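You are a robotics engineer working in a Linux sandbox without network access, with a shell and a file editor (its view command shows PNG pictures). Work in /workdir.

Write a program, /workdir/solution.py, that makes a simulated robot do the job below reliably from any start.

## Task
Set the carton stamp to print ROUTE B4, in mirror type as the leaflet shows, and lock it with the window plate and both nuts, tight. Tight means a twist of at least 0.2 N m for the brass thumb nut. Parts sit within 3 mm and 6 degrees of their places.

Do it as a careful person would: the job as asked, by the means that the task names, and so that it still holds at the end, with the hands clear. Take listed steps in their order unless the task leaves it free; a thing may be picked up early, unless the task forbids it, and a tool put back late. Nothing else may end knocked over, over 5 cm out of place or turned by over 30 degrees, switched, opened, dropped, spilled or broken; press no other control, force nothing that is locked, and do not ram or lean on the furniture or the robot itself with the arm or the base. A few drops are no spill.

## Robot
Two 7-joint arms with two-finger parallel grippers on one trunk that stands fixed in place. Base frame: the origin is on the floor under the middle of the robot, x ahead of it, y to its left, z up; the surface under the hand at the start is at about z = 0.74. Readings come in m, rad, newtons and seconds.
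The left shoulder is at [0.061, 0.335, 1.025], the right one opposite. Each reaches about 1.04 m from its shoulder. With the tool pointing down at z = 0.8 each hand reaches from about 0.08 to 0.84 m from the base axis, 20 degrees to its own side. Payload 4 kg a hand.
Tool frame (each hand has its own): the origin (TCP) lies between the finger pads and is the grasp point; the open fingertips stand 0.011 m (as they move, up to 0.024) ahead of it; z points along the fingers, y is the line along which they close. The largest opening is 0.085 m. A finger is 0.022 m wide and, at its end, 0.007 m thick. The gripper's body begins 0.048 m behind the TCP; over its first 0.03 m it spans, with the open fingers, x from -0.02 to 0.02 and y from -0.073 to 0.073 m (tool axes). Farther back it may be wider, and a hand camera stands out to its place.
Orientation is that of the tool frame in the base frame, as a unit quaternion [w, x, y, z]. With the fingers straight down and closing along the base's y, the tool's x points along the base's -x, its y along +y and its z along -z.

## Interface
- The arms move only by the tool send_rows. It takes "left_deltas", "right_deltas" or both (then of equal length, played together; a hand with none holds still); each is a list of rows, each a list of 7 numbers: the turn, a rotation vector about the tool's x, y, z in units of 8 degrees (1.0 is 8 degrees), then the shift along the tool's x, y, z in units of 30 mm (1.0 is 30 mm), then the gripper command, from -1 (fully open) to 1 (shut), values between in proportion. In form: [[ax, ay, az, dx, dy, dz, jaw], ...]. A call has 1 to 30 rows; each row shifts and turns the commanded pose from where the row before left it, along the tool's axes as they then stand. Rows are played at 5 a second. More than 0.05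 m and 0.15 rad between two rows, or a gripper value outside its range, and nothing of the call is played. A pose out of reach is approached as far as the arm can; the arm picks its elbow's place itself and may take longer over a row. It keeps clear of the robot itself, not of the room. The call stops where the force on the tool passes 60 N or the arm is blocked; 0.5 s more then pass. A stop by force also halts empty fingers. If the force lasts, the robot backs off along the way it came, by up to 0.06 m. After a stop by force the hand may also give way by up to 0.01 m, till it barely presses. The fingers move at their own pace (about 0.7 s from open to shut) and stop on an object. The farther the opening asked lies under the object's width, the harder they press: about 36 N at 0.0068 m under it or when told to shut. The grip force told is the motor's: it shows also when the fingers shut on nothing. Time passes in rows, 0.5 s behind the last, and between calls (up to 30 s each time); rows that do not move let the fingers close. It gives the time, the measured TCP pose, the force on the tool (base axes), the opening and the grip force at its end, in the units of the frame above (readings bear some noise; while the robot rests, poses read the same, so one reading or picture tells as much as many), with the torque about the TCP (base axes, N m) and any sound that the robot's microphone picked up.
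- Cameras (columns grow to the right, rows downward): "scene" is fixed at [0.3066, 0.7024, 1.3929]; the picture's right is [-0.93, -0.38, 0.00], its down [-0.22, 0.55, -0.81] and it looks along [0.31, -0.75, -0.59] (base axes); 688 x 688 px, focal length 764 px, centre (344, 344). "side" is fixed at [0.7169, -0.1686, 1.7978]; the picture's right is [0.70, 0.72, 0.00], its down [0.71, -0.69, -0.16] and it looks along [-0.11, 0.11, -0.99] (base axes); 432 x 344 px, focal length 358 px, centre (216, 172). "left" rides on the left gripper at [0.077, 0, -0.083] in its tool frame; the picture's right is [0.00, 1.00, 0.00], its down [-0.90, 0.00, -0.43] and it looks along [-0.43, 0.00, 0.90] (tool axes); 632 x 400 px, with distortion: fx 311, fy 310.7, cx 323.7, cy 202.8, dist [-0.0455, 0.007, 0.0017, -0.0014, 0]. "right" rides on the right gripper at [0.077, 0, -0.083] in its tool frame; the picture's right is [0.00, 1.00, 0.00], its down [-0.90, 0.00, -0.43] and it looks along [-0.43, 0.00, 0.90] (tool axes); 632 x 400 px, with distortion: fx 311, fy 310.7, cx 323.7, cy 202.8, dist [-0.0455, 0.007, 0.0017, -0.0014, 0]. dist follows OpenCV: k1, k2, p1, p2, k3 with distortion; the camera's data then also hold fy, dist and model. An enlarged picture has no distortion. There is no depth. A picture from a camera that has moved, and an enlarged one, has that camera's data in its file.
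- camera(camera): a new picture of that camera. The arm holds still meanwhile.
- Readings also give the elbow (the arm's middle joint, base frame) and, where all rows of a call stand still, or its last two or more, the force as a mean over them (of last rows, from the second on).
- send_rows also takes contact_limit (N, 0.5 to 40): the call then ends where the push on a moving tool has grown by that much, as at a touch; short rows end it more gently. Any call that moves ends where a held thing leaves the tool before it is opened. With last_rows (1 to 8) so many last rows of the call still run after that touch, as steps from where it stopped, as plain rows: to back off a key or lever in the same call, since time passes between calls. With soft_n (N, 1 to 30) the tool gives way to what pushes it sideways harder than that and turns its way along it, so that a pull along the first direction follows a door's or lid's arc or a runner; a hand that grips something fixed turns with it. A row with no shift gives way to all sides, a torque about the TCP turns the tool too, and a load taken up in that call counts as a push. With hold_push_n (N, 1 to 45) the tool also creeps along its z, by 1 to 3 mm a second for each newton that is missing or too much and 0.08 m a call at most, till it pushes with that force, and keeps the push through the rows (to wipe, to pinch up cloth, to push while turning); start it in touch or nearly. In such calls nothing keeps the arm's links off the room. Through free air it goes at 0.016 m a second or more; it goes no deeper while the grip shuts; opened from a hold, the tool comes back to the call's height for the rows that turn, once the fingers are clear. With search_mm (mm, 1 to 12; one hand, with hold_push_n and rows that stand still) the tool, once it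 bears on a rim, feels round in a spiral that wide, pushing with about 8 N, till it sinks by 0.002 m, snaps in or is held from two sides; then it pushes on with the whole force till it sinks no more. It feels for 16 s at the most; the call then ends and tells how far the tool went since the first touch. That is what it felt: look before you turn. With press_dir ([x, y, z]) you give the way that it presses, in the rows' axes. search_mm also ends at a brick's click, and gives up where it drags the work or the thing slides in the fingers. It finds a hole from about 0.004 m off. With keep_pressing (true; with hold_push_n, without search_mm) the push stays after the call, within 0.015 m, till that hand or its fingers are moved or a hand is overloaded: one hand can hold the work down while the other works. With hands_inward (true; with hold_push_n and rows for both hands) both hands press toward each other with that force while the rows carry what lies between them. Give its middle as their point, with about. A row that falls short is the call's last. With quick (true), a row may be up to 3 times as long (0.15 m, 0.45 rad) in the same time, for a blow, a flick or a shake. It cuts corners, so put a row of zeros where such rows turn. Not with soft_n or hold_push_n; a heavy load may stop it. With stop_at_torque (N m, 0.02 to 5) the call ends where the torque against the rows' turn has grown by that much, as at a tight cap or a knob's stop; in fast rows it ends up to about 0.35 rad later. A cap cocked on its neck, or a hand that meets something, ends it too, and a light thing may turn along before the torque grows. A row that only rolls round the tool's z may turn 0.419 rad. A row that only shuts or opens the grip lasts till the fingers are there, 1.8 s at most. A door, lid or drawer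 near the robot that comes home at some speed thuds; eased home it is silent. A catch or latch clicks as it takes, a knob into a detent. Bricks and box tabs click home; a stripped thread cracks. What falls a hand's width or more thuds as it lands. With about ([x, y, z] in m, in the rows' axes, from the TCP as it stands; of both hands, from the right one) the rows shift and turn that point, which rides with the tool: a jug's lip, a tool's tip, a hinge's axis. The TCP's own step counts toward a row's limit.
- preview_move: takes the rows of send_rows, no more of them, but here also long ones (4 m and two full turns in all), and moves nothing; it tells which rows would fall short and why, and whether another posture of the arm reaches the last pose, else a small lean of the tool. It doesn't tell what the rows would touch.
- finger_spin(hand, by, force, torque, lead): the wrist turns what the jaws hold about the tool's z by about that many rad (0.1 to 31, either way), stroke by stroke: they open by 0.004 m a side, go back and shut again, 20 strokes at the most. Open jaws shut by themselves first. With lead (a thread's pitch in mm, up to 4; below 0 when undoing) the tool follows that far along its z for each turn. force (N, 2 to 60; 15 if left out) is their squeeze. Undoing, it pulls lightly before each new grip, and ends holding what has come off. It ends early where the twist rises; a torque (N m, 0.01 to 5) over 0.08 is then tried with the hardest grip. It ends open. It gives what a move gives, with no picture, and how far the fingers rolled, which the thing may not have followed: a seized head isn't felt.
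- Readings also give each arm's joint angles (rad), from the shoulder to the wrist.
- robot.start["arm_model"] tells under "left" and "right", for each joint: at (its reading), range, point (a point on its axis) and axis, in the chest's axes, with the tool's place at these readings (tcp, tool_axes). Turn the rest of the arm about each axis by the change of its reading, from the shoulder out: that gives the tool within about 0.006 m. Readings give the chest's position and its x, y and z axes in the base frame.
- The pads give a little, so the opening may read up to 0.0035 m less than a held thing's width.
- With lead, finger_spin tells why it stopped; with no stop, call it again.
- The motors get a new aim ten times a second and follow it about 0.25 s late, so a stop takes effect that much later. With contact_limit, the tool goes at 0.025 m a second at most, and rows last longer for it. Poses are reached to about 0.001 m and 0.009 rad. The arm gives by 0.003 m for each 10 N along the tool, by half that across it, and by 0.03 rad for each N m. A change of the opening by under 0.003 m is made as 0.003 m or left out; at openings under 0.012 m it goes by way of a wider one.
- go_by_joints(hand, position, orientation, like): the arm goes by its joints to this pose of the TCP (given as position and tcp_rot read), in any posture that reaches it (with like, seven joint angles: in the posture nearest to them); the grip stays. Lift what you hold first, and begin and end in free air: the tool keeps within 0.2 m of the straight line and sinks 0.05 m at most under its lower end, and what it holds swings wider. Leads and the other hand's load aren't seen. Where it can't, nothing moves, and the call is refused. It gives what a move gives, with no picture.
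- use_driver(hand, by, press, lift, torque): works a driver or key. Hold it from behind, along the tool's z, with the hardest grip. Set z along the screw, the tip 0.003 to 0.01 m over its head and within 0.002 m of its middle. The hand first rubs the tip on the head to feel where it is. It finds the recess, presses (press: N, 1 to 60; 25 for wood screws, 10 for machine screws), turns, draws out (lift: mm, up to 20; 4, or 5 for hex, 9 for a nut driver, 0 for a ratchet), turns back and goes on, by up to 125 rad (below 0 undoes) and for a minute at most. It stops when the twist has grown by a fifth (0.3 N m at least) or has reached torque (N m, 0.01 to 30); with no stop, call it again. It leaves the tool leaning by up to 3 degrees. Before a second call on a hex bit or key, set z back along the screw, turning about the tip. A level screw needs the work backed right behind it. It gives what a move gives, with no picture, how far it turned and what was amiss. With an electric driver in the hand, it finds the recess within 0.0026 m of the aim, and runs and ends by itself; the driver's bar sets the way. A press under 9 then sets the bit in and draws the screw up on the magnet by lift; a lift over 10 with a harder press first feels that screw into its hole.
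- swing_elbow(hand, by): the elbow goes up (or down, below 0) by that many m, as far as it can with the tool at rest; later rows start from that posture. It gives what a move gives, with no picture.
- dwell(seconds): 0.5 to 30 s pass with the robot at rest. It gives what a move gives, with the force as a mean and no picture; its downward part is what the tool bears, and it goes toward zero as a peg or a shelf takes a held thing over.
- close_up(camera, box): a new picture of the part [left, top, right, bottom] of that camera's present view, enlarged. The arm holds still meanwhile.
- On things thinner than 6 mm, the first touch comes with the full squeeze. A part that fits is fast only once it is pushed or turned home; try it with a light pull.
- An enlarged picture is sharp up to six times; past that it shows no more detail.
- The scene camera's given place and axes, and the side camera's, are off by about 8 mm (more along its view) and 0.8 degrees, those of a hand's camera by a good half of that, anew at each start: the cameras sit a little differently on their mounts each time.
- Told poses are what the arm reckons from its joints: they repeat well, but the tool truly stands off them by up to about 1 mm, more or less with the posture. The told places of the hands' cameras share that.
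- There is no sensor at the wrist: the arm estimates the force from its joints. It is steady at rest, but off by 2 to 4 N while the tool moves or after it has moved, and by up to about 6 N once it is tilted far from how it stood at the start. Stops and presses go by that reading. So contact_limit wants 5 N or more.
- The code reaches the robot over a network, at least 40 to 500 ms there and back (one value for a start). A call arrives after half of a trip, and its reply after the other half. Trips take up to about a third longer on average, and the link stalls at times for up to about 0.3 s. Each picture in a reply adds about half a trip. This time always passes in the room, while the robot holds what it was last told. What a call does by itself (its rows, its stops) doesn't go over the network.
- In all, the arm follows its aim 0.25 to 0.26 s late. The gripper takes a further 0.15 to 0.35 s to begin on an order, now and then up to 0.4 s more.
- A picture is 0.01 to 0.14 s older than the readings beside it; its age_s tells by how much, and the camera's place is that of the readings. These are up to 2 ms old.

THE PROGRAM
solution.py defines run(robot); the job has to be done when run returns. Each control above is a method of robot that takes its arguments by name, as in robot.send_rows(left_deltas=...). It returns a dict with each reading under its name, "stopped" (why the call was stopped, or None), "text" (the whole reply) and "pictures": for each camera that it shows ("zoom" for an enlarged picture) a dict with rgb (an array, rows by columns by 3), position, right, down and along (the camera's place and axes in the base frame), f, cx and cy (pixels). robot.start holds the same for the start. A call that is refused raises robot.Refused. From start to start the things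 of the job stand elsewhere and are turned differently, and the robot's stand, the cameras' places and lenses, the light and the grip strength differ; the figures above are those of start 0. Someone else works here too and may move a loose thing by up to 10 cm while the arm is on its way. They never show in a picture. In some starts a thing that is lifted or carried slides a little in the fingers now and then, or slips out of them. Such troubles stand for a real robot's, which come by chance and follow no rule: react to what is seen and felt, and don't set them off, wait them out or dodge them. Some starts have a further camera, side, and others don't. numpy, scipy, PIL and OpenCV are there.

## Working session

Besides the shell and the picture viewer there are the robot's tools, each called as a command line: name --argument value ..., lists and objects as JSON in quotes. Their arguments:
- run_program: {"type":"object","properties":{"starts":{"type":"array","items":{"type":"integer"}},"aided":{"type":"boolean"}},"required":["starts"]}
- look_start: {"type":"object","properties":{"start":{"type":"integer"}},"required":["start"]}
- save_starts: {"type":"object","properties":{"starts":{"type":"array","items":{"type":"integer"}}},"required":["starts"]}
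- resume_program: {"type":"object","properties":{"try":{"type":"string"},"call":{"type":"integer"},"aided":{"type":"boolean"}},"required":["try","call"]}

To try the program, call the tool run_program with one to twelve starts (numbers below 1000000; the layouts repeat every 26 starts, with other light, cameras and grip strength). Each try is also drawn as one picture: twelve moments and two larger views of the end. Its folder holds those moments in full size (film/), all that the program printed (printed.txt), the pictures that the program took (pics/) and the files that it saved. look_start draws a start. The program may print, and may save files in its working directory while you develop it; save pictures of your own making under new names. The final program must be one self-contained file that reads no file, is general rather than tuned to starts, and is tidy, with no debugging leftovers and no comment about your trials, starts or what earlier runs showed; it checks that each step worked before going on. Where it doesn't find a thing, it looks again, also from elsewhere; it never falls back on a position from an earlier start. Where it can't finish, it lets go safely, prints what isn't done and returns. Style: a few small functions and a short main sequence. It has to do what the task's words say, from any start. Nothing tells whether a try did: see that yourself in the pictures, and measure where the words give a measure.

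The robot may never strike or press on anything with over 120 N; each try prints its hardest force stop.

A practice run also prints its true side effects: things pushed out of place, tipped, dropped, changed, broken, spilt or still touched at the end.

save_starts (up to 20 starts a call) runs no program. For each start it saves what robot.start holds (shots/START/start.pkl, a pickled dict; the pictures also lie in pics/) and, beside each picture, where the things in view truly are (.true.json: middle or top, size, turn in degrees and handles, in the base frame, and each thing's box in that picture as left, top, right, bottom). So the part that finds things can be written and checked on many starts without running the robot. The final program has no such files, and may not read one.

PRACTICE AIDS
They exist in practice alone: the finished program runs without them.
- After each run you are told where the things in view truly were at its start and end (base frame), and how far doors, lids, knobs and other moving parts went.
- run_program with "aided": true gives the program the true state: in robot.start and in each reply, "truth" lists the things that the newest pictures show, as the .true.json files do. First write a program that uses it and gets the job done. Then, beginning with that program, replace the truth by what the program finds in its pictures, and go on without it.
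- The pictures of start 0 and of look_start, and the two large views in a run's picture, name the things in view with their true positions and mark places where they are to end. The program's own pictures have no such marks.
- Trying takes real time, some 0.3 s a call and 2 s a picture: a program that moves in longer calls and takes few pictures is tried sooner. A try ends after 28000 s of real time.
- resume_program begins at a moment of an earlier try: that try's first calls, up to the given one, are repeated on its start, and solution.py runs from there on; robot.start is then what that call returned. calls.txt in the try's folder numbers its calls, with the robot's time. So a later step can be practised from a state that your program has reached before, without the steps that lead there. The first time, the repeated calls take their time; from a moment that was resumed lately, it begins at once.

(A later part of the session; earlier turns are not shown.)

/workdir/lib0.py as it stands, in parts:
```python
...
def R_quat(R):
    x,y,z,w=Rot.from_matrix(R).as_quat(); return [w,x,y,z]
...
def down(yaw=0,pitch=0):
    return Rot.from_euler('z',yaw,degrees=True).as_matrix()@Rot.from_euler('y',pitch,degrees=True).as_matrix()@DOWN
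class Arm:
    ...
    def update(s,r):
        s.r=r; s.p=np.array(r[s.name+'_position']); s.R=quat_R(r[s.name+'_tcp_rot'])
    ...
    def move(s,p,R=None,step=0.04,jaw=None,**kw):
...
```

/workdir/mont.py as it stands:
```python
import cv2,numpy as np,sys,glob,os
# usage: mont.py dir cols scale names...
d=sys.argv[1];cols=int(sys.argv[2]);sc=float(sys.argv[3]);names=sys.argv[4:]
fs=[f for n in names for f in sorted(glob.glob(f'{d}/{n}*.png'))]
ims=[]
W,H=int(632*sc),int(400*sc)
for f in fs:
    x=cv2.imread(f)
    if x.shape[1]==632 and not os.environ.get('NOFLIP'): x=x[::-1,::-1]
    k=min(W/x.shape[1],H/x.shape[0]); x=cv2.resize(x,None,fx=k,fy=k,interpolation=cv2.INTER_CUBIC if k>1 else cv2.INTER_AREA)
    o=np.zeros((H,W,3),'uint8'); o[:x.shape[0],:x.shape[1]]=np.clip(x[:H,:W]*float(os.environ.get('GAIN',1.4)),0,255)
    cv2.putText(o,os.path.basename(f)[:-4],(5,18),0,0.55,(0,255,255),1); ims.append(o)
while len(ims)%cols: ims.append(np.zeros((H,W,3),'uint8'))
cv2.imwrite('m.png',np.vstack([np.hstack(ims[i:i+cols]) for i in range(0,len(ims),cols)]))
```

View /workdir/m.png

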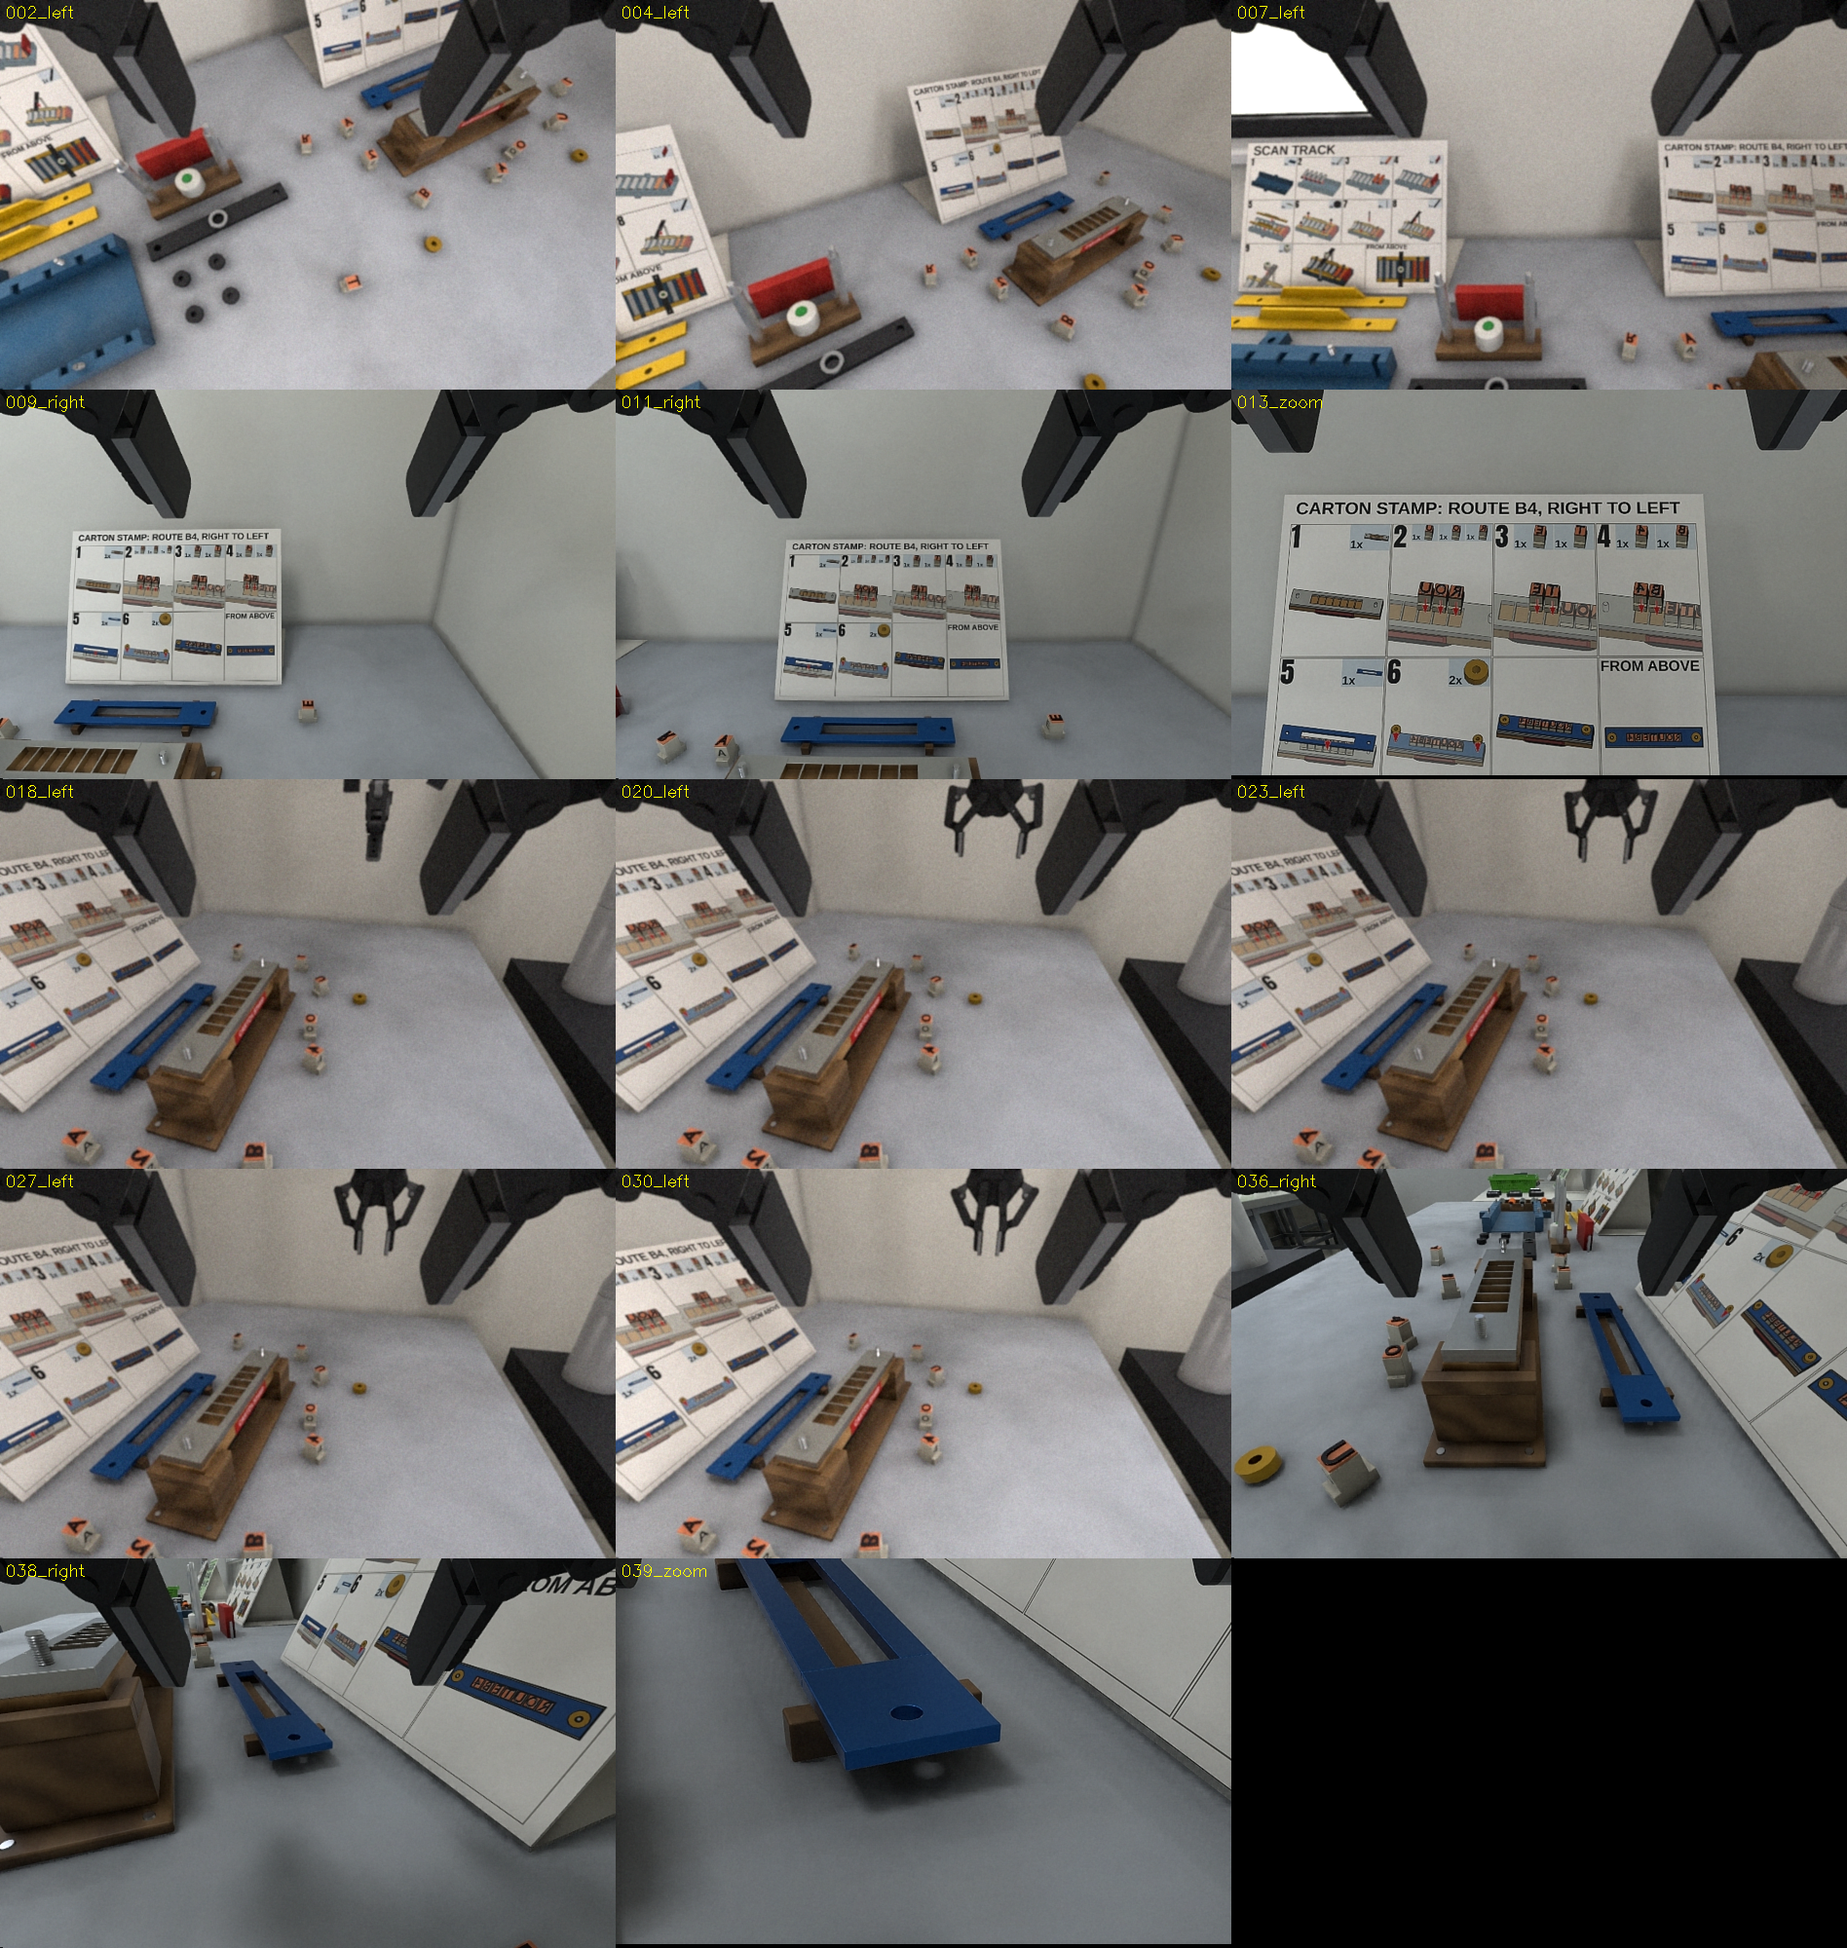

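```bash
cd /workdir; cat >> lib0.py <<'E'

def aim(robot,arm,P,k):
    """zoom on base point P"""
    c=arm.p+arm.R@np.array([0.077,0,-0.083]); d=arm.R.T@(np.array(P)-c)
    X=np.array([d[1],-0.9016*d[0]-0.4326*d[2],-0.4326*d[0]+0.9016*d[2]])
    u,v=323.7+311*X[0]/X[2],202.8+311*X[1]/X[2]
    w,h=632/k/2,400/k/2
    u=np.clip(u,w,632-w);v=np.clip(v,h,400-h)
    r=robot.close_up(camera=arm.name,box=[int(u-w),int(v-h),int(u+w),int(v+h)])
    return r['pictures']['zoom']
LOG=[]
def log(tag,arm,pic):
    LOG.append(dict(tag=tag,hand=arm.name,p=arm.p.copy(),R=arm.R.copy(),w=arm.r[arm.name+'_grip_width'],q=arm.r[arm.name+'_joint angles'],pic=pic))
def savelog(): pickle.dump(LOG,open('log.pkl','wb'))
E
cat > body.py <<'E'
def run(robot):
    L=Arm(robot,'left');R=Arm(robot,'right')
    L.move([0.40,0.30,1.1],down(10,0))
    S=np.array([0.665,-0.03,0.82])
    R.move([0.6,-0.1,1.0],down(0))
    for yaw,pitch,p in [(0,0,[0.665,-0.03,0.90]),(0,20,[0.64,-0.03,0.92]),(45,0,[0.665,-0.03,0.90]),(90,0,[0.665,-0.06,0.88]),(135,0,[0.665,-0.03,0.90]),(180,0,[0.665,-0.03,0.90]),(225,0,[0.665,-0.03,0.90]),(270,0,[0.665,-0.03,0.88])]:
        R.move(p,down(yaw,pitch)); R.move(p,down(yaw,pitch))
        log('stamp',R,robot.camera(camera='right')['pictures']['right'])
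        log('stampz',R,aim(robot,R,S,2))
    U=np.array([0.575,-0.205,0.76])
    for yaw,pitch in [(234,0),(144,0),(54,0),(54,-25),(0,0)]:
        R.move([0.575,-0.205,0.9],down(yaw,0))
        R.move([0.575,-0.205,0.82],down(yaw,pitch)); R.move([0.575,-0.205,0.82],down(yaw,pitch))
        log('U',R,aim(robot,R,U,3.5))
    for yaw,pitch in [(0,0),(0,-25)]:
        R.move([0.499,-0.194,0.80],down(yaw,pitch)); R.move([0.499,-0.194,0.80],down(yaw,pitch))
        log('nut',R,aim(robot,R,[0.499,-0.194,0.75],4))
    R.move([0.45,-0.3,0.9],down(0,0))
    for j in (-1,-0.4,0.15,0.48,1):
        R.update(robot.send_rows(right_deltas=[[0]*6+[j]]*3))
        log('finger',R,aim(robot,R,R.p+R.R@np.array([0,0,0.005]),2 if j<0 else 3.5))
    R.move([0.6,-0.1,0.95],down(0,0),jaw=-1)
    for p,pitch in [([0.78,-0.03,0.88],-15),([0.78,-0.1,0.88],-10)]:
        R.move(p,down(0,pitch));R.move(p,down(0,pitch))
        log('plate',R,aim(robot,R,[0.795,-0.03,0.76],1.3))
    R.move([0.45,-0.25,1.0],down(0,0))
    R.move([0.45,-0.20,1.0],down(90,0))
    L.move([0.45,0.20,0.95],down(180,0))
    R.move([0.45,-0.14,0.95],down(90,0)@Rot.from_euler('y',65,degrees=True).as_matrix())
    log('grip',R,robot.camera(camera='right')['pictures']['right'])
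    print(L.p)
    L.move([0.45,0.20,0.95],down(90,0),jaw=0.1)
    log('grip',R,robot.camera(camera='right')['pictures']['right'])
    savelog()
E
cat lib0.py body.py > solution.py
```

```text
(no output)
```

run_program --starts '[0]'

```text
start 0: the program ran to its end; ended at 100 s after 85 calls; force stops 0; side effects: none; picture: runs/006_start0/film.png
truly, at the start (base frame, m): letter r block middle [0.757, 0.256, 0.758], turned 67.0 degrees; letter o block middle [0.566, -0.081, 0.758], turned -172.0 degrees; letter u block middle [0.575, -0.205, 0.758], turned -36.0 degrees; letter t block middle [0.505, 0.314, 0.758], turned 169.0 degrees; letter e block middle [0.798, -0.314, 0.758], turned 180.0 degrees; letter b block middle [0.571, 0.135, 0.758], turned 108.0 degrees; figure four block middle [0.546, -0.016, 0.758], turned -115.0 degrees; window plate middle [0.795, -0.03, 0.757], turned -90.0 degrees; brass thumb nut middle [0.496, 0.164, 0.746], turned -94.0 degrees; brass thumb nut middle [0.499, -0.194, 0.746], turned 141.0 degrees; figure seven block middle [0.635, -0.29, 0.758], turned -95.0 degrees; carton stamp middle [0.665, -0.03, 0.795], turned -90.0 degrees; figure two block middle [0.675, 0.17, 0.758], turned -96.0 degrees
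truly, at the end (base frame, m): letter r block middle [0.757, 0.256, 0.758], turned 67.0 degrees; letter o block middle [0.566, -0.081, 0.758], turned -172.0 degrees; letter u block middle [0.575, -0.205, 0.758], turned -36.0 degrees; letter t block middle [0.505, 0.314, 0.758], turned 169.0 degrees; letter e block middle [0.798, -0.314, 0.758], turned 180.0 degrees; letter b block middle [0.571, 0.135, 0.758], turned 108.0 degrees; figure four block middle [0.546, -0.016, 0.758], turned -115.0 degrees; window plate middle [0.795, -0.03, 0.757], turned -90.0 degrees; brass thumb nut middle [0.496, 0.164, 0.746], turned -94.0 degrees; brass thumb nut middle [0.499, -0.194, 0.746], turned 141.0 degrees; carton stamp middle [0.665, -0.03, 0.795], turned -90.0 degrees; figure two block middle [0.675, 0.17, 0.758], turned -96.0 degrees; figure seven block middle [0.635, -0.29, 0.758], turned -95.0 degrees; letter a block middle [0.755, 0.17, 0.758], turned -88.0 degrees; black thumb nut middle [0.575, 0.482, 0.746], turned 90.0 degrees; black thumb nut middle [0.633, 0.482, 0.746], turned 90.0 degrees
.575 -0.205  0.9  ] err [-1.2  0.1  0. ] [0.15 0.21 0.25] None t 44.9 [] [-1.3, -0.8, -0.9]
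right -> [ 0.575 -0.205  0.82 ] err [ 0.1  0.2 -1. ] [-0.15 -0.21 -0.  ] None t 46.2 [] [-0.8, -0.1, 1.3]
right -> [ 0.575 -0.205  0.82 ] err [0.4 0.1 0.3] [ 0.26  0.   -0.  ] None t 47.2 [] [-0.5, 0.4, -0.5]
right -> [ 0.575 -0.205  0.9  ] err [-0.7 -0.4  1. ] [ 0.1   0.05 -0.  ] None t 48.6 [] [-1.2, 0.2, 0.4]
right -> [ 0.575 -0.205  0.82 ] err [0.8 0.6 0. ] [-0.24 -0.01 -0.07] None t 50.3 [] [-1.2, 0.7, 1.4]
right -> [ 0.575 -0.205  0.82 ] err [ 0.1 -0.1 -0.3] [-0.29  0.09 -0.06] None t 51.3 [] [-1.1, 0.4, 0.5]
right -> [ 0.575 -0.205  0.9  ] err [-0.8 -1.2 -1.1] [ 0.11 -0.34  0.34] None t 54.8 [] [-1.1, 0.1, 2.6]
right -> [ 0.575 -0.205  0.82 ] err [-0.2  1.5  1.6] [ 0.   -0.11 -0.34] None t 56.7 [] [-1.2, -0.3, -0.2]
right -> [ 0.575 -0.205  0.82 ] err [ 0.  -0.1 -0.7] [-0.23  0.34  0.11] None t 57.7 [] [-0.1, 0.8, 0.0]
right -> [ 0.499 -0.194  0.8  ] err [ 0.1 -0.4  0.8] [ 0.   -0.46  0.  ] None t 59.1 [] [0.2, 0.0, 0.5]
right -> [ 0.499 -0.194  0.8  ] err [ 0.9  0.  -0.7] [0.23 0.23 0.  ] None t 60.1 [] [0.2, 0.5, 0.9]
right -> [ 0.499 -0.194  0.8  ] err [-0.9 -0.2  0.4] [0.14 0.29 0.09] None t 62.2 [] [-1.5, -0.6, -0.8]
right -> [ 0.499 -0.194  0.8  ] err [ 0.5  1.2 -0.4] [-0.09 -0.07  0.14] None t 63.2 [] [-1.5, -1.4, 1.1]
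right -> [ 0.45 -0.3   0.9 ] err [ 0.  -1.1 -1. ] [0.11 0.   0.11] None t 66.5 [] [-0.9, 0.3, 0.5]
right -> [ 0.6  -0.1   0.95] err [-0.8  0.2  0.7] [ 0.11  0.23 -0.23] None t 79.7 [] [-2.2, -0.5, 1.1]
right -> [ 0.78 -0.03  0.88] err [-89.2 -33.1  35.2] [-0.42  7.2  -0.52] None t 81.6 [] [-1.0, -0.2, 0.4]
right -> [ 0.78 -0.03  0.88] err [-87.1 -32.5  34.5] [-0.42  7.09 -0.52] None t 82.5 [] [-1.4, 0.2, 0.2]
right -> [ 0.78 -0.1   0.88] err [-81.8  35.9  31.7] [-0.2   1.51 -1.02] None t 83.8 [] [-1.8, 1.1, 0.8]
right -> [ 0.78 -0.1   0.88] err [-77.1  34.8  29.2] [-0.21  1.51 -1.13] None t 84.7 [] [-1.9, 0.2, 0.2]
right -> [ 0.45 -0.25  1.  ] err [-0.7 -0.3 -1. ] [-0.23 -0.46 -0.23] None t 87.7 [] [0.7, -0.7, 0.0]
right -> [ 0.45 -0.2   1.  ] err [1.  0.5 0.8] [-0.41  0.08  0.16] None t 90.9 [] [-1.2, -2.2, -0.8]
left -> [0.45 0.2  0.95] err [ 0.3 -0.5 -2.1] [-0.   -0.23  0.23] None t 96.0 [] [-0.3, -0.6, -0.3]
right -> [ 0.45 -0.14  0.95] err [ 0.2 -8.5  6.3] [ 0.   -7.88 -0.  ] None t 98.5 [] [-0.3, -1.2, 1.1]
[0.4503 0.1995 0.9479]
left -> [0.45 0.2  0.95] err [ 0.4 -0.1 -1.6] [ -0.09  -0.09 -84.5 ] None t 100.0 [] [-0.4, 0.0, -0.8]
```

```bash
cd /workdir; ls runs/006_start0; head -c 2500 runs/006_start0/printed.txt; python3 -c "
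import pickle,cv2,numpy as np,os
L=pickle.load(open('runs/006_start0/log.pkl','rb'))
os.makedirs('tmp',exist_ok=True)
for i,l in enumerate(L):
    print(i,l['tag'],l['p'],l['w'],l['q'],l['pic']['f'],l['pic']['rgb'].shape)
    cv2.imwrite(f'tmp/{i:02d}_{l[\"tag\"]}.png',l['pic']['rgb'][...,::-1])
"; python3 mont.py tmp 3 1 16 17 18 19 20 21 22 23 24 26 27 30 31 01 15
```

```text
calls.txt
film
film.png
log.pkl
pics
printed.txt
solution.py
left -> [0.4 0.3 1.1] err [-0.5  0.7  0.6] [ 0.23  0.02 -0.1 ] None t 1.8 [] [-0.5, -1.4, -0.6]
right -> [ 0.6 -0.1  1. ] err [-0.6  0.2 -1. ] [0.11 0.23 0.  ] None t 3.7 [] [-1.8, -1.1, 1.0]
right -> [ 0.665 -0.03   0.9  ] err [0.4 0.1 2.2] [-0.23 -0.23 -0.11] None t 6.1 [] [-1.1, -0.5, 0.4]
right -> [ 0.665 -0.03   0.9  ] err [ 0.1  0.2 -0.7] [-0.11 -0.23 -0.11] None t 7.8 [] [-0.3, -0.4, 1.3]
right -> [ 0.64 -0.03  0.92] err [ 12.3  -0.6 -11.4] [  0.17 -10.36   0.38] None t 9.9 [] [0.1, 0.7, 1.7]
right -> [ 0.64 -0.03  0.92] err [ 10.3  -1.1 -11.6] [-0.17 -9.79  0.32] None t 10.9 [] [-0.9, 0.7, 1.8]
right -> [ 0.665 -0.03   0.9  ] err [-0.6 -0.6  0.7] [-0.03  0.36  2.44] None t 14.2 [] [-0.3, 0.5, 1.4]
right -> [ 0.665 -0.03   0.9  ] err [-0.9 -0.1  0.7] [0.02 0.26 1.93] None t 15.3 [] [0.4, -0.1, 1.2]
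right -> [ 0.665 -0.06   0.88 ] err [-1.6 29.1 20.7] [-0.17  0.33 46.42] None t 16.8 [] [0.6, 0.1, 1.1]
right -> [ 0.665 -0.06   0.88 ] err [-1.6 29.1 19.7] [ 0.25 -0.08 45.95] None t 17.7 [] [-0.2, 0.7, 1.3]
right -> [ 0.665 -0.03   0.9  ] err [-2.5 -1.3  0. ] [2.800e-01 2.000e-02 9.095e+01] None t 19.4 [] [0.0, 0.3, 0.8]
right -> [ 0.665 -0.03   0.9  ] err [-2.5 -1.3 -0.1] [2.800e-01 2.000e-02 9.033e+01] None t 20.4 [] [-0.2, 0.2, 0.7]
right -> [ 0.665 -0.03   0.9  ] err [-3.3 -2.7 -1.3] [  0.29   0.15 135.33] None t 22.1 [] [-0.1, 0.8, 0.6]
right -> [ 0.665 -0.03   0.9  ] err [-3.4 -3.8 -1.3] [  0.29   0.15 134.97] None t 23.0 [] [-0.2, 0.4, 0.2]
right -> [ 0.665 -0.03   0.9  ] err [-3.5 -3.6 -1.2] [  0.26   0.3  179.97] None t 24.6 [] [-0.3, 0.5, 0.3]
right -> [ 0.665 -0.03   0.9  ] err [-4.3 -5.  -2.3] [  0.93   0.58 179.46] None t 25.5 [] [-0.2, 0.9, 0.2]
right -> [ 0.665 -0.03   0.88 ] err [ 0.  -0.5  1. ] [ 0.32 -0.16 -0.08] None t 30.3 [] [-1.6, 1.4, -0.4]
right -> [ 0.665 -0.03   0.88 ] err [ 0.   0.7 -0.1] [-0.16  0.    0.16] None t 31.2 [] [-1.1, 0.0, -0.4]
right -> [ 0.575 -0.205  0.9  ] err [-0.3 -0.6 -0.5] [-0.05  0.36 -0.26] None t 33.6 [] [0.1, 0.6, 0.8]
right -> [ 0.575 -0.205  0.82 ] err [ 0.6  0.1 -1. ] [ 0.21 -0.15  0.25] None t 34.7 [] [0.1, 0.8, 1.1]
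right -> [ 0.575 -0.205  0.82 ] err [-0.1 -0.5  0.8] [ 0.05 -0.1  -0.26] None t 35.7 [] [0.2, 1.0, -0.1]
right -> [ 0.575 -0.205  0.9  ] err [-0.4  0.1  0.5] [0.22 0.29 0.11] None t 39.2 [] [-0.7, -0.8, -1.3]
right -> [ 0.575 -0.205  0.82 ] err [-0.5  0.4 -1. ] [-0.22  0.07 -0.11] None t 40.5 [] [-1.5, 0.1, 1.4]
right -> [ 0.575 -0.205  0.82 ] err [ 1.  -0.6  0.6] [ 0.11 -0.4   0.  ] No0 stamp [ 0.6651 -0.0298  0.8993] 0.0852 [0.265, 1.131, -0.819, 0.616, 0.723, 1.557, 2.442] 311.0 (400, 632, 3)
1 stampz [ 0.6651 -0.0298  0.8993] 0.0852 [0.265, 1.131, -0.819, 0.616, 0.723, 1.557, 2.442] 604.1 (396, 632, 3)
2 stamp [ 0.6503 -0.0311  0.9084] 0.0852 [0.429, 1.318, -0.791, 0.019, 0.702, 1.967, 2.665] 311.0 (400, 632, 3)
3 stampz [ 0.6503 -0.0311  0.9084] 0.0852 [0.429, 1.318, -0.791, 0.019, 0.702, 1.967, 2.665] 603.6 (396, 632, 3)
4 stamp [ 0.6641 -0.0301  0.9007] 0.0852 [0.225, 1.36, -1.751, 0.592, 1.6, 1.85, 3.061] 311.0 (400, 632, 3)
5 stampz [ 0.6641 -0.0301  0.9007] 0.0852 [0.225, 1.36, -1.751, 0.592, 1.6, 1.85, 3.061] 604.4 (396, 632, 3)
6 stamp [ 0.6634 -0.0309  0.8997] 0.0852 [0.209, 1.363, -1.752, 0.628, 1.597, 1.843, 3.06] 311.0 (400, 632, 3)
7 stampz [ 0.6634 -0.0309  0.8997] 0.0852 [0.209, 1.363, -1.752, 0.628, 1.597, 1.843, 3.06] 604.1 (396, 632, 3)
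8 stamp [ 0.6625 -0.0313  0.8999] 0.0852 [0.206, 1.363, -1.752, 0.635, 1.595, 1.843, 3.063] 311.0 (400, 632, 3)
9 stampz [ 0.6625 -0.0313  0.8999] 0.0852 [0.206, 1.363, -1.752, 0.635, 1.595, 1.843, 3.063] 604.1 (396, 632, 3)
10 stamp [ 0.6616 -0.0338  0.8987] 0.0852 [0.195, 1.365, -1.752, 0.653, 1.59, 1.841, 3.065] 311.0 (400, 632, 3)
11 stampz [ 0.6616 -0.0338  0.8987] 0.0852 [0.195, 1.365, -1.752, 0.653, 1.59, 1.841, 3.065] 604.1 (396, 632, 3)
12 stamp [ 0.6607 -0.035   0.8977] 0.0852 [0.182, 1.367, -1.754, 0.686, 1.59, 1.834, 3.056] 311.0 (400, 632, 3)
13 stampz [ 0.6607 -0.035   0.8977] 0.0852 [0.182, 1.367, -1.754, 0.686, 1.59, 1.834, 3.056] 604.1 (396, 632, 3)
14 stamp [ 0.665  -0.0293  0.8799] 0.0852 [0.199, 1.379, -1.702, 0.651, 1.559, 1.799, 0.705] 311.0 (400, 632, 3)
15 stampz [ 0.665  -0.0293  0.8799] 0.0852 [0.199, 1.379, -1.702, 0.651, 1.559, 1.799, 0.705] 604.4 (396, 632, 3)
16 U [ 0.5749 -0.2055  0.8208] 0.0852 [-0.367, 1.379, -1.595, 1.48, 1.379, 1.613, -0.175] 1072.5 (396, 632, 3)
17 U [ 0.576  -0.2056  0.8206] 0.0852 [-0.367, 1.271, -1.436, 1.475, 1.251, 1.47, -1.7] 1062.7 (396, 632, 3)
18 U [ 0.5754 -0.2049  0.8203] 0.0852 [-0.241, 0.965, -0.916, 1.491, 0.827, 1.1, -3.054] 1072.5 (396, 632, 3)
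19 U [ 0.5751 -0.2051  0.8197] 0.0852 [-0.457, 0.827, -0.78, 1.845, 0.562, 0.396, -2.745] 1060.4 (396, 632, 3)
20 U [ 0.575  -0.2051  0.8193] 0.0852 [0.611, 0.833, 0.665, 1.525, -0.581, 0.993, -2.922] 1072.5 (396, 632, 3)
21 nut [ 0.4999 -0.194   0.7993] 0.0852 [0.759, 0.77, 0.721, 1.803, -0.665, 0.833, -2.852] 1223.5 (396, 632, 3)
22 nut [ 0.4995 -0.1928  0.7996] 0.0852 [0.492, 0.583, 0.105, 2.222, -1.052, -0.131, -2.487] 1223.5 (396, 632, 3)
23 finger [ 0.4501 -0.301   0.8991] 0.0852 [0.787, 0.527, 1.023, 1.939, -0.541, 0.981, -2.651] 600.0 (396, 632, 3)
24 finger [ 0.4501 -0.301   0.8991] 0.0592 [0.787, 0.527, 1.023, 1.939, -0.541, 0.981, -2.651] 600.0 (396, 632, 3)
25 finger [ 0.4501 -0.301   0.8991] 0.036 [0.787, 0.527, 1.023, 1.939, -0.541, 0.981, -2.651] 1063.5 (396, 632, 3)
26 finger [ 0.4501 -0.301   0.8991] 0.022 [0.787, 0.527, 1.023, 1.939, -0.541, 0.981, -2.651] 1063.5 (396, 632, 3)
27 finger [ 0.4501 -0.301   0.8991] 0.0 [0.787, 0.527, 1.023, 1.939, -0.541, 0.981, -2.651] 1063.5 (396, 632, 3)
28 plate [ 0.6929 -0.0625  0.9145] 0.0852 [0.812, 1.293, 1.731, 0.845, -1.48, 1.735, -3.065] 381.3 (396, 632, 3)
29 plate [ 0.7029 -0.0652  0.9092] 0.0852 [0.792, 1.302, 1.723, 0.819, -1.484, 1.716, -3.065] 382.2 (396, 632, 3)
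30 grip [ 0.4502 -0.1485  0.9563] 0.0852 [1.408, 1.346, 1.566, 1.288, -0.353, 1.696, -1.587] 311.0 (400, 632, 3)
31 grip [ 0.4502 -0.1485  0.9563] 0.0852 [1.408, 1.346, 1.566, 1.288, -0.353, 1.696, -1.587] 311.0 (400, 632, 3)
```

View /workdir/m.png

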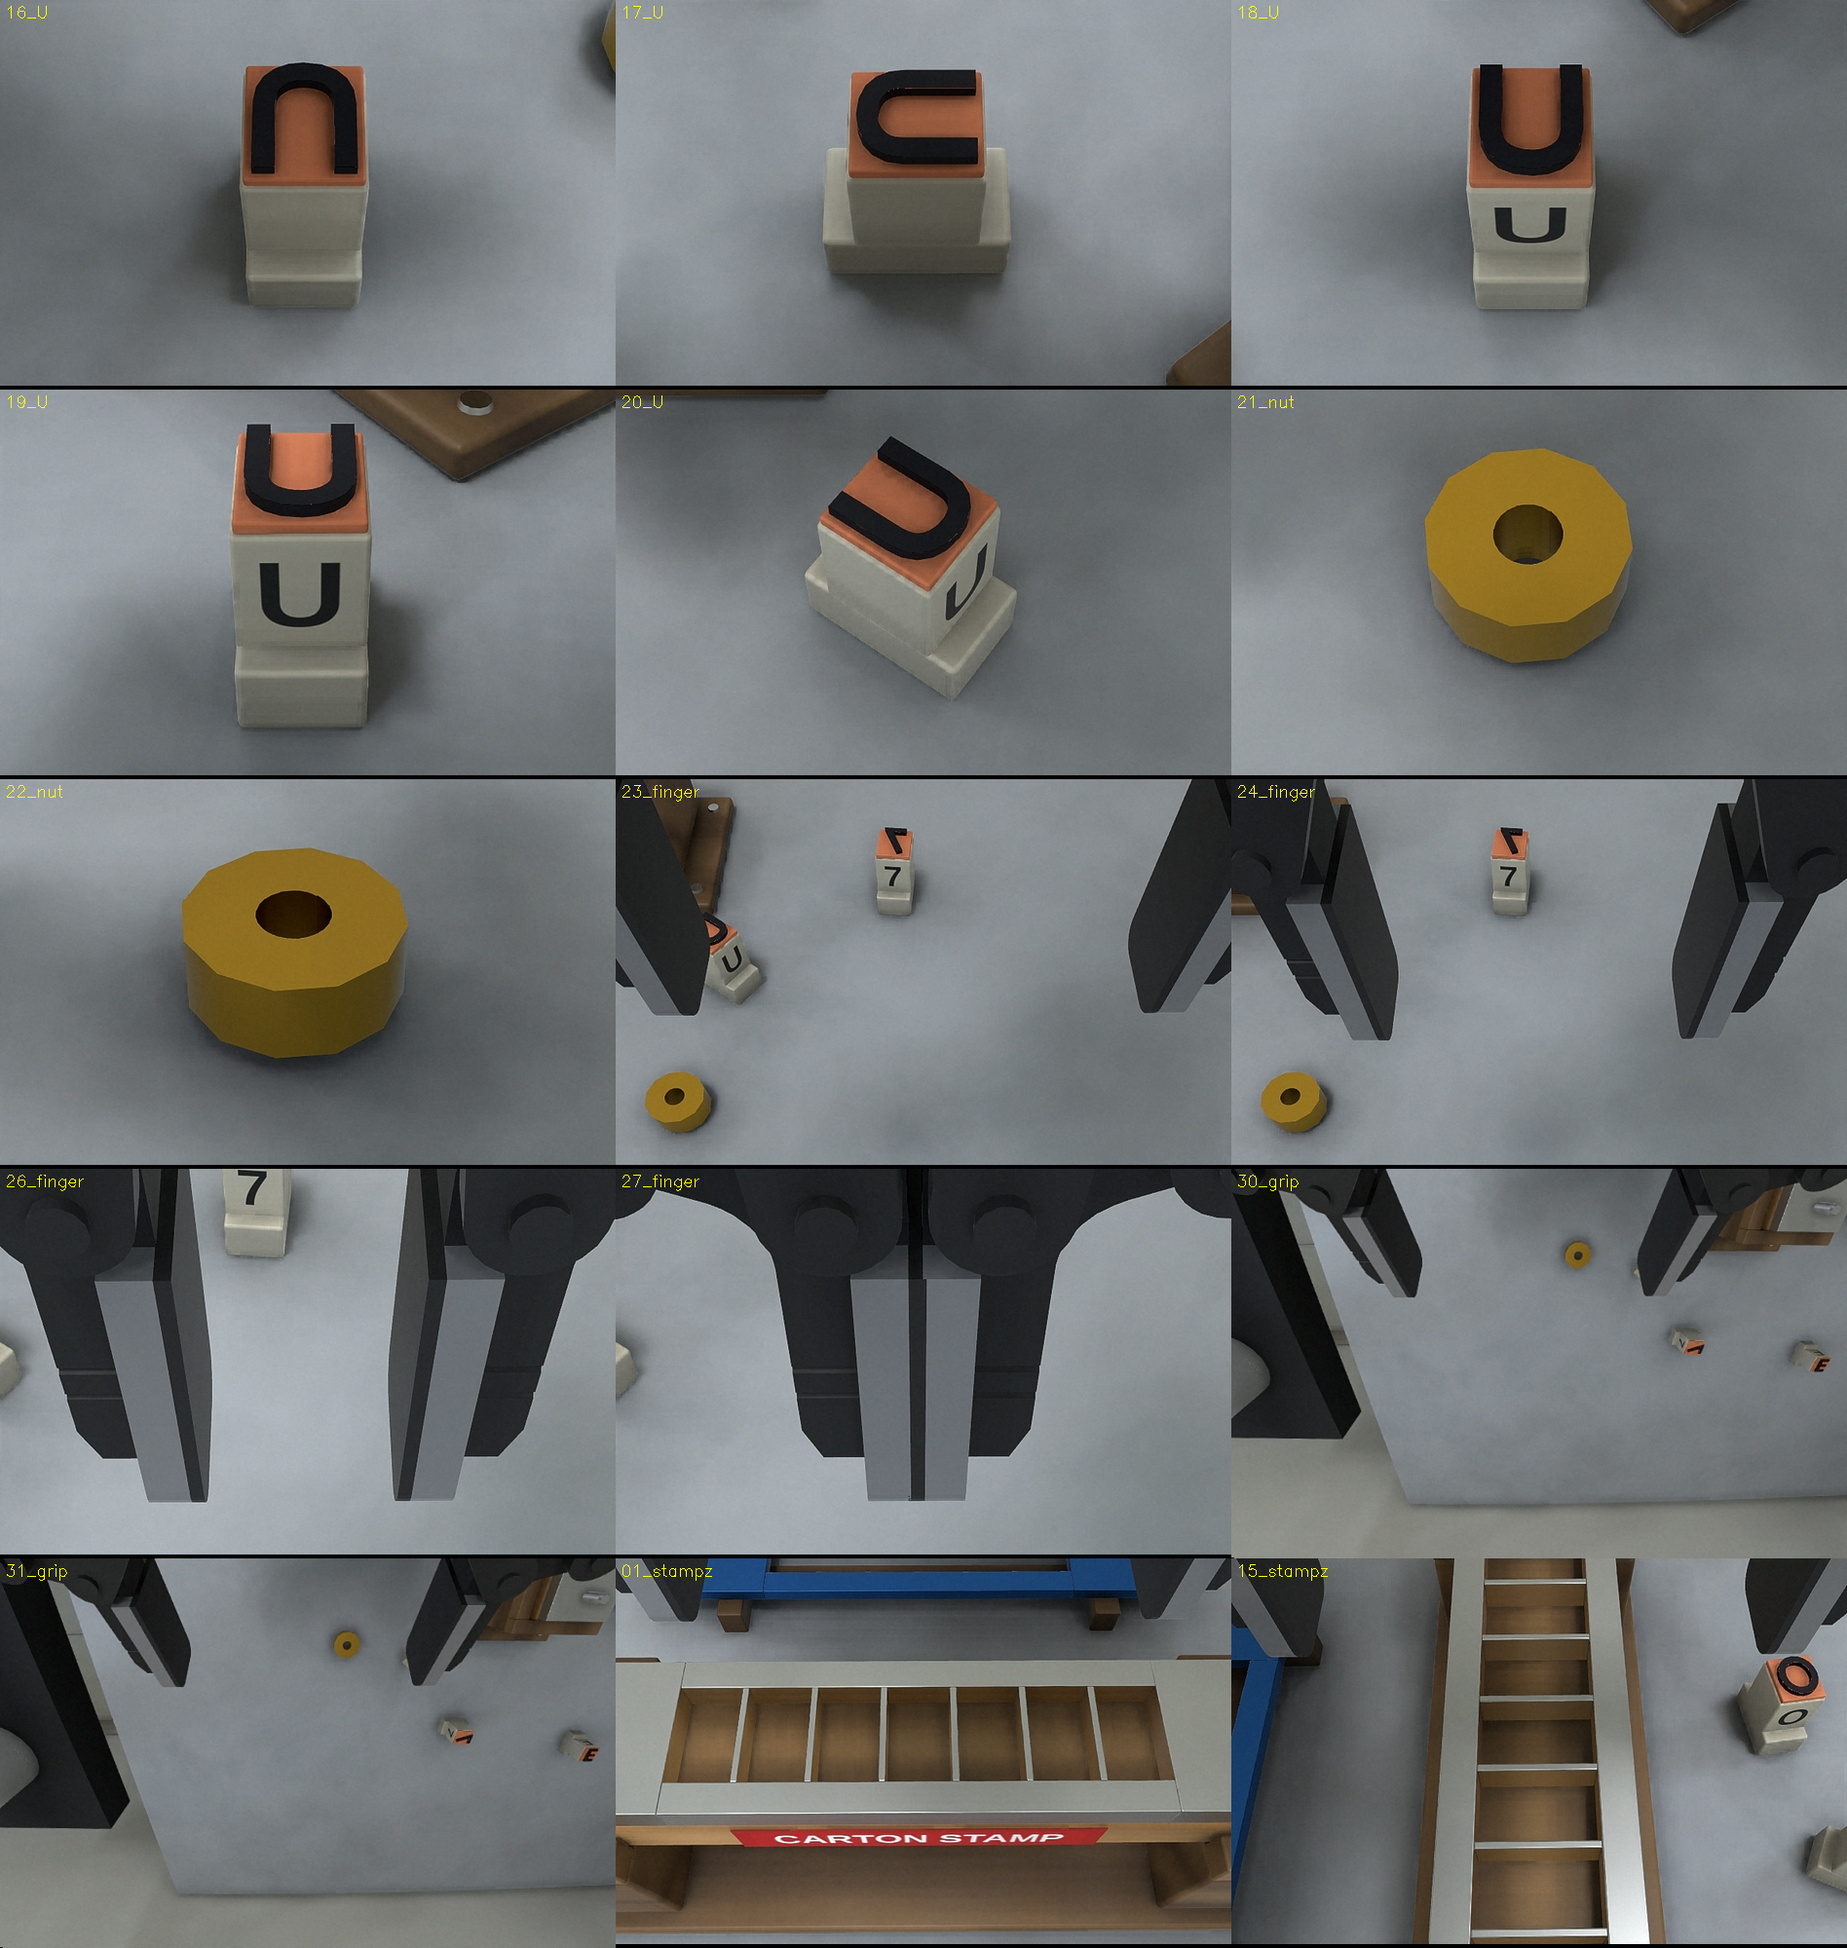

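```bash
cd /workdir; cat > body.py <<'E'
def run(robot):
    L=Arm(robot,'left');R=Arm(robot,'right')
    R.move([0.55,-0.2,0.9],down(-90))
    p0=R.p.copy();R0=R.R.copy()
    def show(tag,r):
        R.update(r); print(tag,np.round(R0.T@(R.p-p0)*1000,1),np.round(np.degrees(Rot.from_matrix(R0.T@R.R).as_rotvec()),2),r['t'],r['right_ft_force'],r['right_joint angles'])
    for i in range(3): show('zero',robot.send_rows(right_deltas=[[0,0,0,0,0,0,-1]]))
    show('dwell',robot.dwell(seconds=1))
    for i in range(8): show('x+0.3',robot.send_rows(right_deltas=[[0,0,0,0.01,0,0,-1]]))
    for i in range(8): show('x-0.3',robot.send_rows(right_deltas=[[0,0,0,-0.01,0,0,-1]]))
    for i in range(5): show('y+1',robot.send_rows(right_deltas=[[0,0,0,0,1/30,0,-1]]))
    for i in range(5): show('y-1 and zeros',robot.send_rows(right_deltas=[[0,0,0,0,-1/30,0,-1]]+[[0,0,0,0,0,0,-1]]*3))
    for i in range(5): show('z+3',robot.send_rows(right_deltas=[[0,0,0,0,0,1/30,-1]]*3))
    for i in range(5): show('z-3 cl',robot.send_rows(right_deltas=[[0,0,0,0,0,-1/30,-1]]*3,contact_limit=10))
    r=robot.preview_move(right_deltas=[[0,0,0,0,5,0,-1]]*3);print(r)
    r=robot.preview_move(right_deltas=[[0,0,0,0,-5,0,-1]]*3);print(r)
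    r=robot.go_by_joints(hand='right',position=[0.6,-0.3,0.9],orientation=R_quat(down(-270)));print(r['text'])
    r=robot.go_by_joints(hand='right',position=[0.6,-0.3,0.9],orientation=R_quat(down(-90)),like=[0,1,0,1.2,0,1,0]);print(r['text'])
E
cat lib0.py body.py > solution.py
```

```text
(no output)
```

run_program --starts '[0]'

```text
start 0: the program ran to its end; ended at 63 s after 45 calls; force stops 0; side effects: none; picture: runs/007_start0/film.png
truly, at the start (base frame, m): letter r block middle [0.757, 0.256, 0.758], turned 67.0 degrees; letter o block middle [0.566, -0.081, 0.758], turned -172.0 degrees; letter u block middle [0.575, -0.205, 0.758], turned -36.0 degrees; letter t block middle [0.505, 0.314, 0.758], turned 169.0 degrees; letter e block middle [0.798, -0.314, 0.758], turned 180.0 degrees; letter b block middle [0.571, 0.135, 0.758], turned 108.0 degrees; figure four block middle [0.546, -0.016, 0.758], turned -115.0 degrees; window plate middle [0.795, -0.03, 0.757], turned -90.0 degrees; brass thumb nut middle [0.496, 0.164, 0.746], turned -94.0 degrees; brass thumb nut middle [0.499, -0.194, 0.746], turned 141.0 degrees; figure seven block middle [0.635, -0.29, 0.758], turned -95.0 degrees; carton stamp middle [0.665, -0.03, 0.795], turned -90.0 degrees; figure two block middle [0.675, 0.17, 0.758], turned -96.0 degrees
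truly, at the end (base frame, m): letter r block middle [0.757, 0.256, 0.758], turned 67.0 degrees; letter o block middle [0.566, -0.081, 0.758], turned -172.0 degrees; letter u block middle [0.575, -0.205, 0.758], turned -36.0 degrees; letter t block middle [0.505, 0.314, 0.758], turned 169.0 degrees; letter e block middle [0.798, -0.314, 0.758], turned 180.0 degrees; letter b block middle [0.571, 0.135, 0.758], turned 108.0 degrees; figure four block middle [0.546, -0.016, 0.758], turned -115.0 degrees; window plate middle [0.795, -0.03, 0.757], turned -90.0 degrees; brass thumb nut middle [0.496, 0.164, 0.746], turned -94.0 degrees; brass thumb nut middle [0.499, -0.194, 0.746], turned 141.0 degrees; figure seven block middle [0.635, -0.29, 0.758], turned -95.0 degrees; carton stamp middle [0.665, -0.03, 0.795], turned -90.0 degrees; figure two block middle [0.675, 0.17, 0.758], turned -96.0 degrees; leaflet middle [0.97, -0.057, 0.873], turned -90.0 degrees
.386, 1.077, 0.998]
z-3 cl [ 0.4 -0.3 -0.4] [-0.16 -0.   -0.16] 48.3 [-0.9, 1.1, -1.3] [-0.072, 0.674, -0.559, 1.496, 0.382, 1.086, 1.0]
{'stopped': None, 'text': 'right hand would fall short: row 2, 3 (row 2: joint 4 at its end (1 is at the shoulder); short by 0.089 m and 0.0 rad; no clear posture reaches the last pose from here)', 'right hand would fall short': 'row 2, 3 (row 2: joint 4 at its end (1 is at the shoulder); short by 0.089 m and 0.0 rad; no clear posture reaches the last pose from here)', 'pictures': {}}
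{'stopped': None, 'text': 'right hand would fall short: row 3 (row 3: joint 4 at its end (1 is at the shoulder); short by 0.021 m and 0.0 rad; no clear posture reaches the last pose from here; it does with the tool turned by [0.0, 0.262, 0.0] rad about the base axes)', 'right hand would fall short': 'row 3 (row 3: joint 4 at its end (1 is at the shoulder); short by 0.021 m and 0.0 rad; no clear posture reaches the last pose from here; it does with the tool turned by [0.0, 0.262, 0.0] rad about the base axes)', 'pictures': {}}
t: 56.0
left_position: [0.4424, 0.1251, 1.1077]
left_tcp_rot: [0.001, 0.001, 1.0, -0.001]
left_ft_force: [0.1, -0.3, -0.3]
left_torque: [0.12, -0.01, 0.06]
left_grip_width: 0.0852
left_grasp_force: 0.0
left_joint angles: [0.113, 0.337, -0.559, 1.306, 0.176, 1.546, 2.492]
left_elbow: [0.196, 0.321, 1.4231]
right_position: [0.6002, -0.2996, 0.9004]
right_tcp_rot: [-0.001, -0.706, 0.708, 0.002]
right_ft_force: [-1.4, 0.3, -1.0]
right_torque: [-0.1, -0.07, -0.05]
right_grip_width: 0.0852
right_grasp_force: 0.1
right_joint angles: [0.478, 0.77, 0.792, 1.391, -0.557, 1.215, -1.206]
right_elbow: [0.3261, -0.2, 1.324]
chest position: [0.0002, -0.0001, 1.0247]
chest axes: [[1.0, 0.0, 0.0], [0.0, 1.0, 0.0], [0.0, 0.0, 1.0]]
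t: 63.2
left_position: [0.4424, 0.1251, 1.1077]
left_tcp_rot: [0.001, 0.001, 1.0, -0.001]
left_ft_force: [-0.2, -0.3, -0.7]
left_torque: [0.17, -0.09, 0.09]
left_grip_width: 0.0852
left_grasp_force: 0.1
left_joint angles: [0.113, 0.337, -0.559, 1.306, 0.176, 1.546, 2.492]
left_elbow: [0.196, 0.321, 1.4231]
right_position: [0.5999, -0.3, 0.8999]
right_tcp_rot: [0.0, 0.708, 0.706, 0.001]
right_ft_force: [-1.9, 0.4, 0.3]
right_torque: [0.03, -0.22, -0.05]
right_grip_width: 0.0852
right_grasp_force: 0.0
right_joint angles: [-0.424, 0.88, -0.967, 1.358, 0.724, 1.272, 0.991]
right_elbow: [0.349, -0.4691, 1.297]
chest position: [0.0002, -0.0001, 1.0247]
chest axes: [[1.0, 0.0, 0.0], [0.0, 1.0, 0.0], [0.0, 0.0, 1.0]]
```

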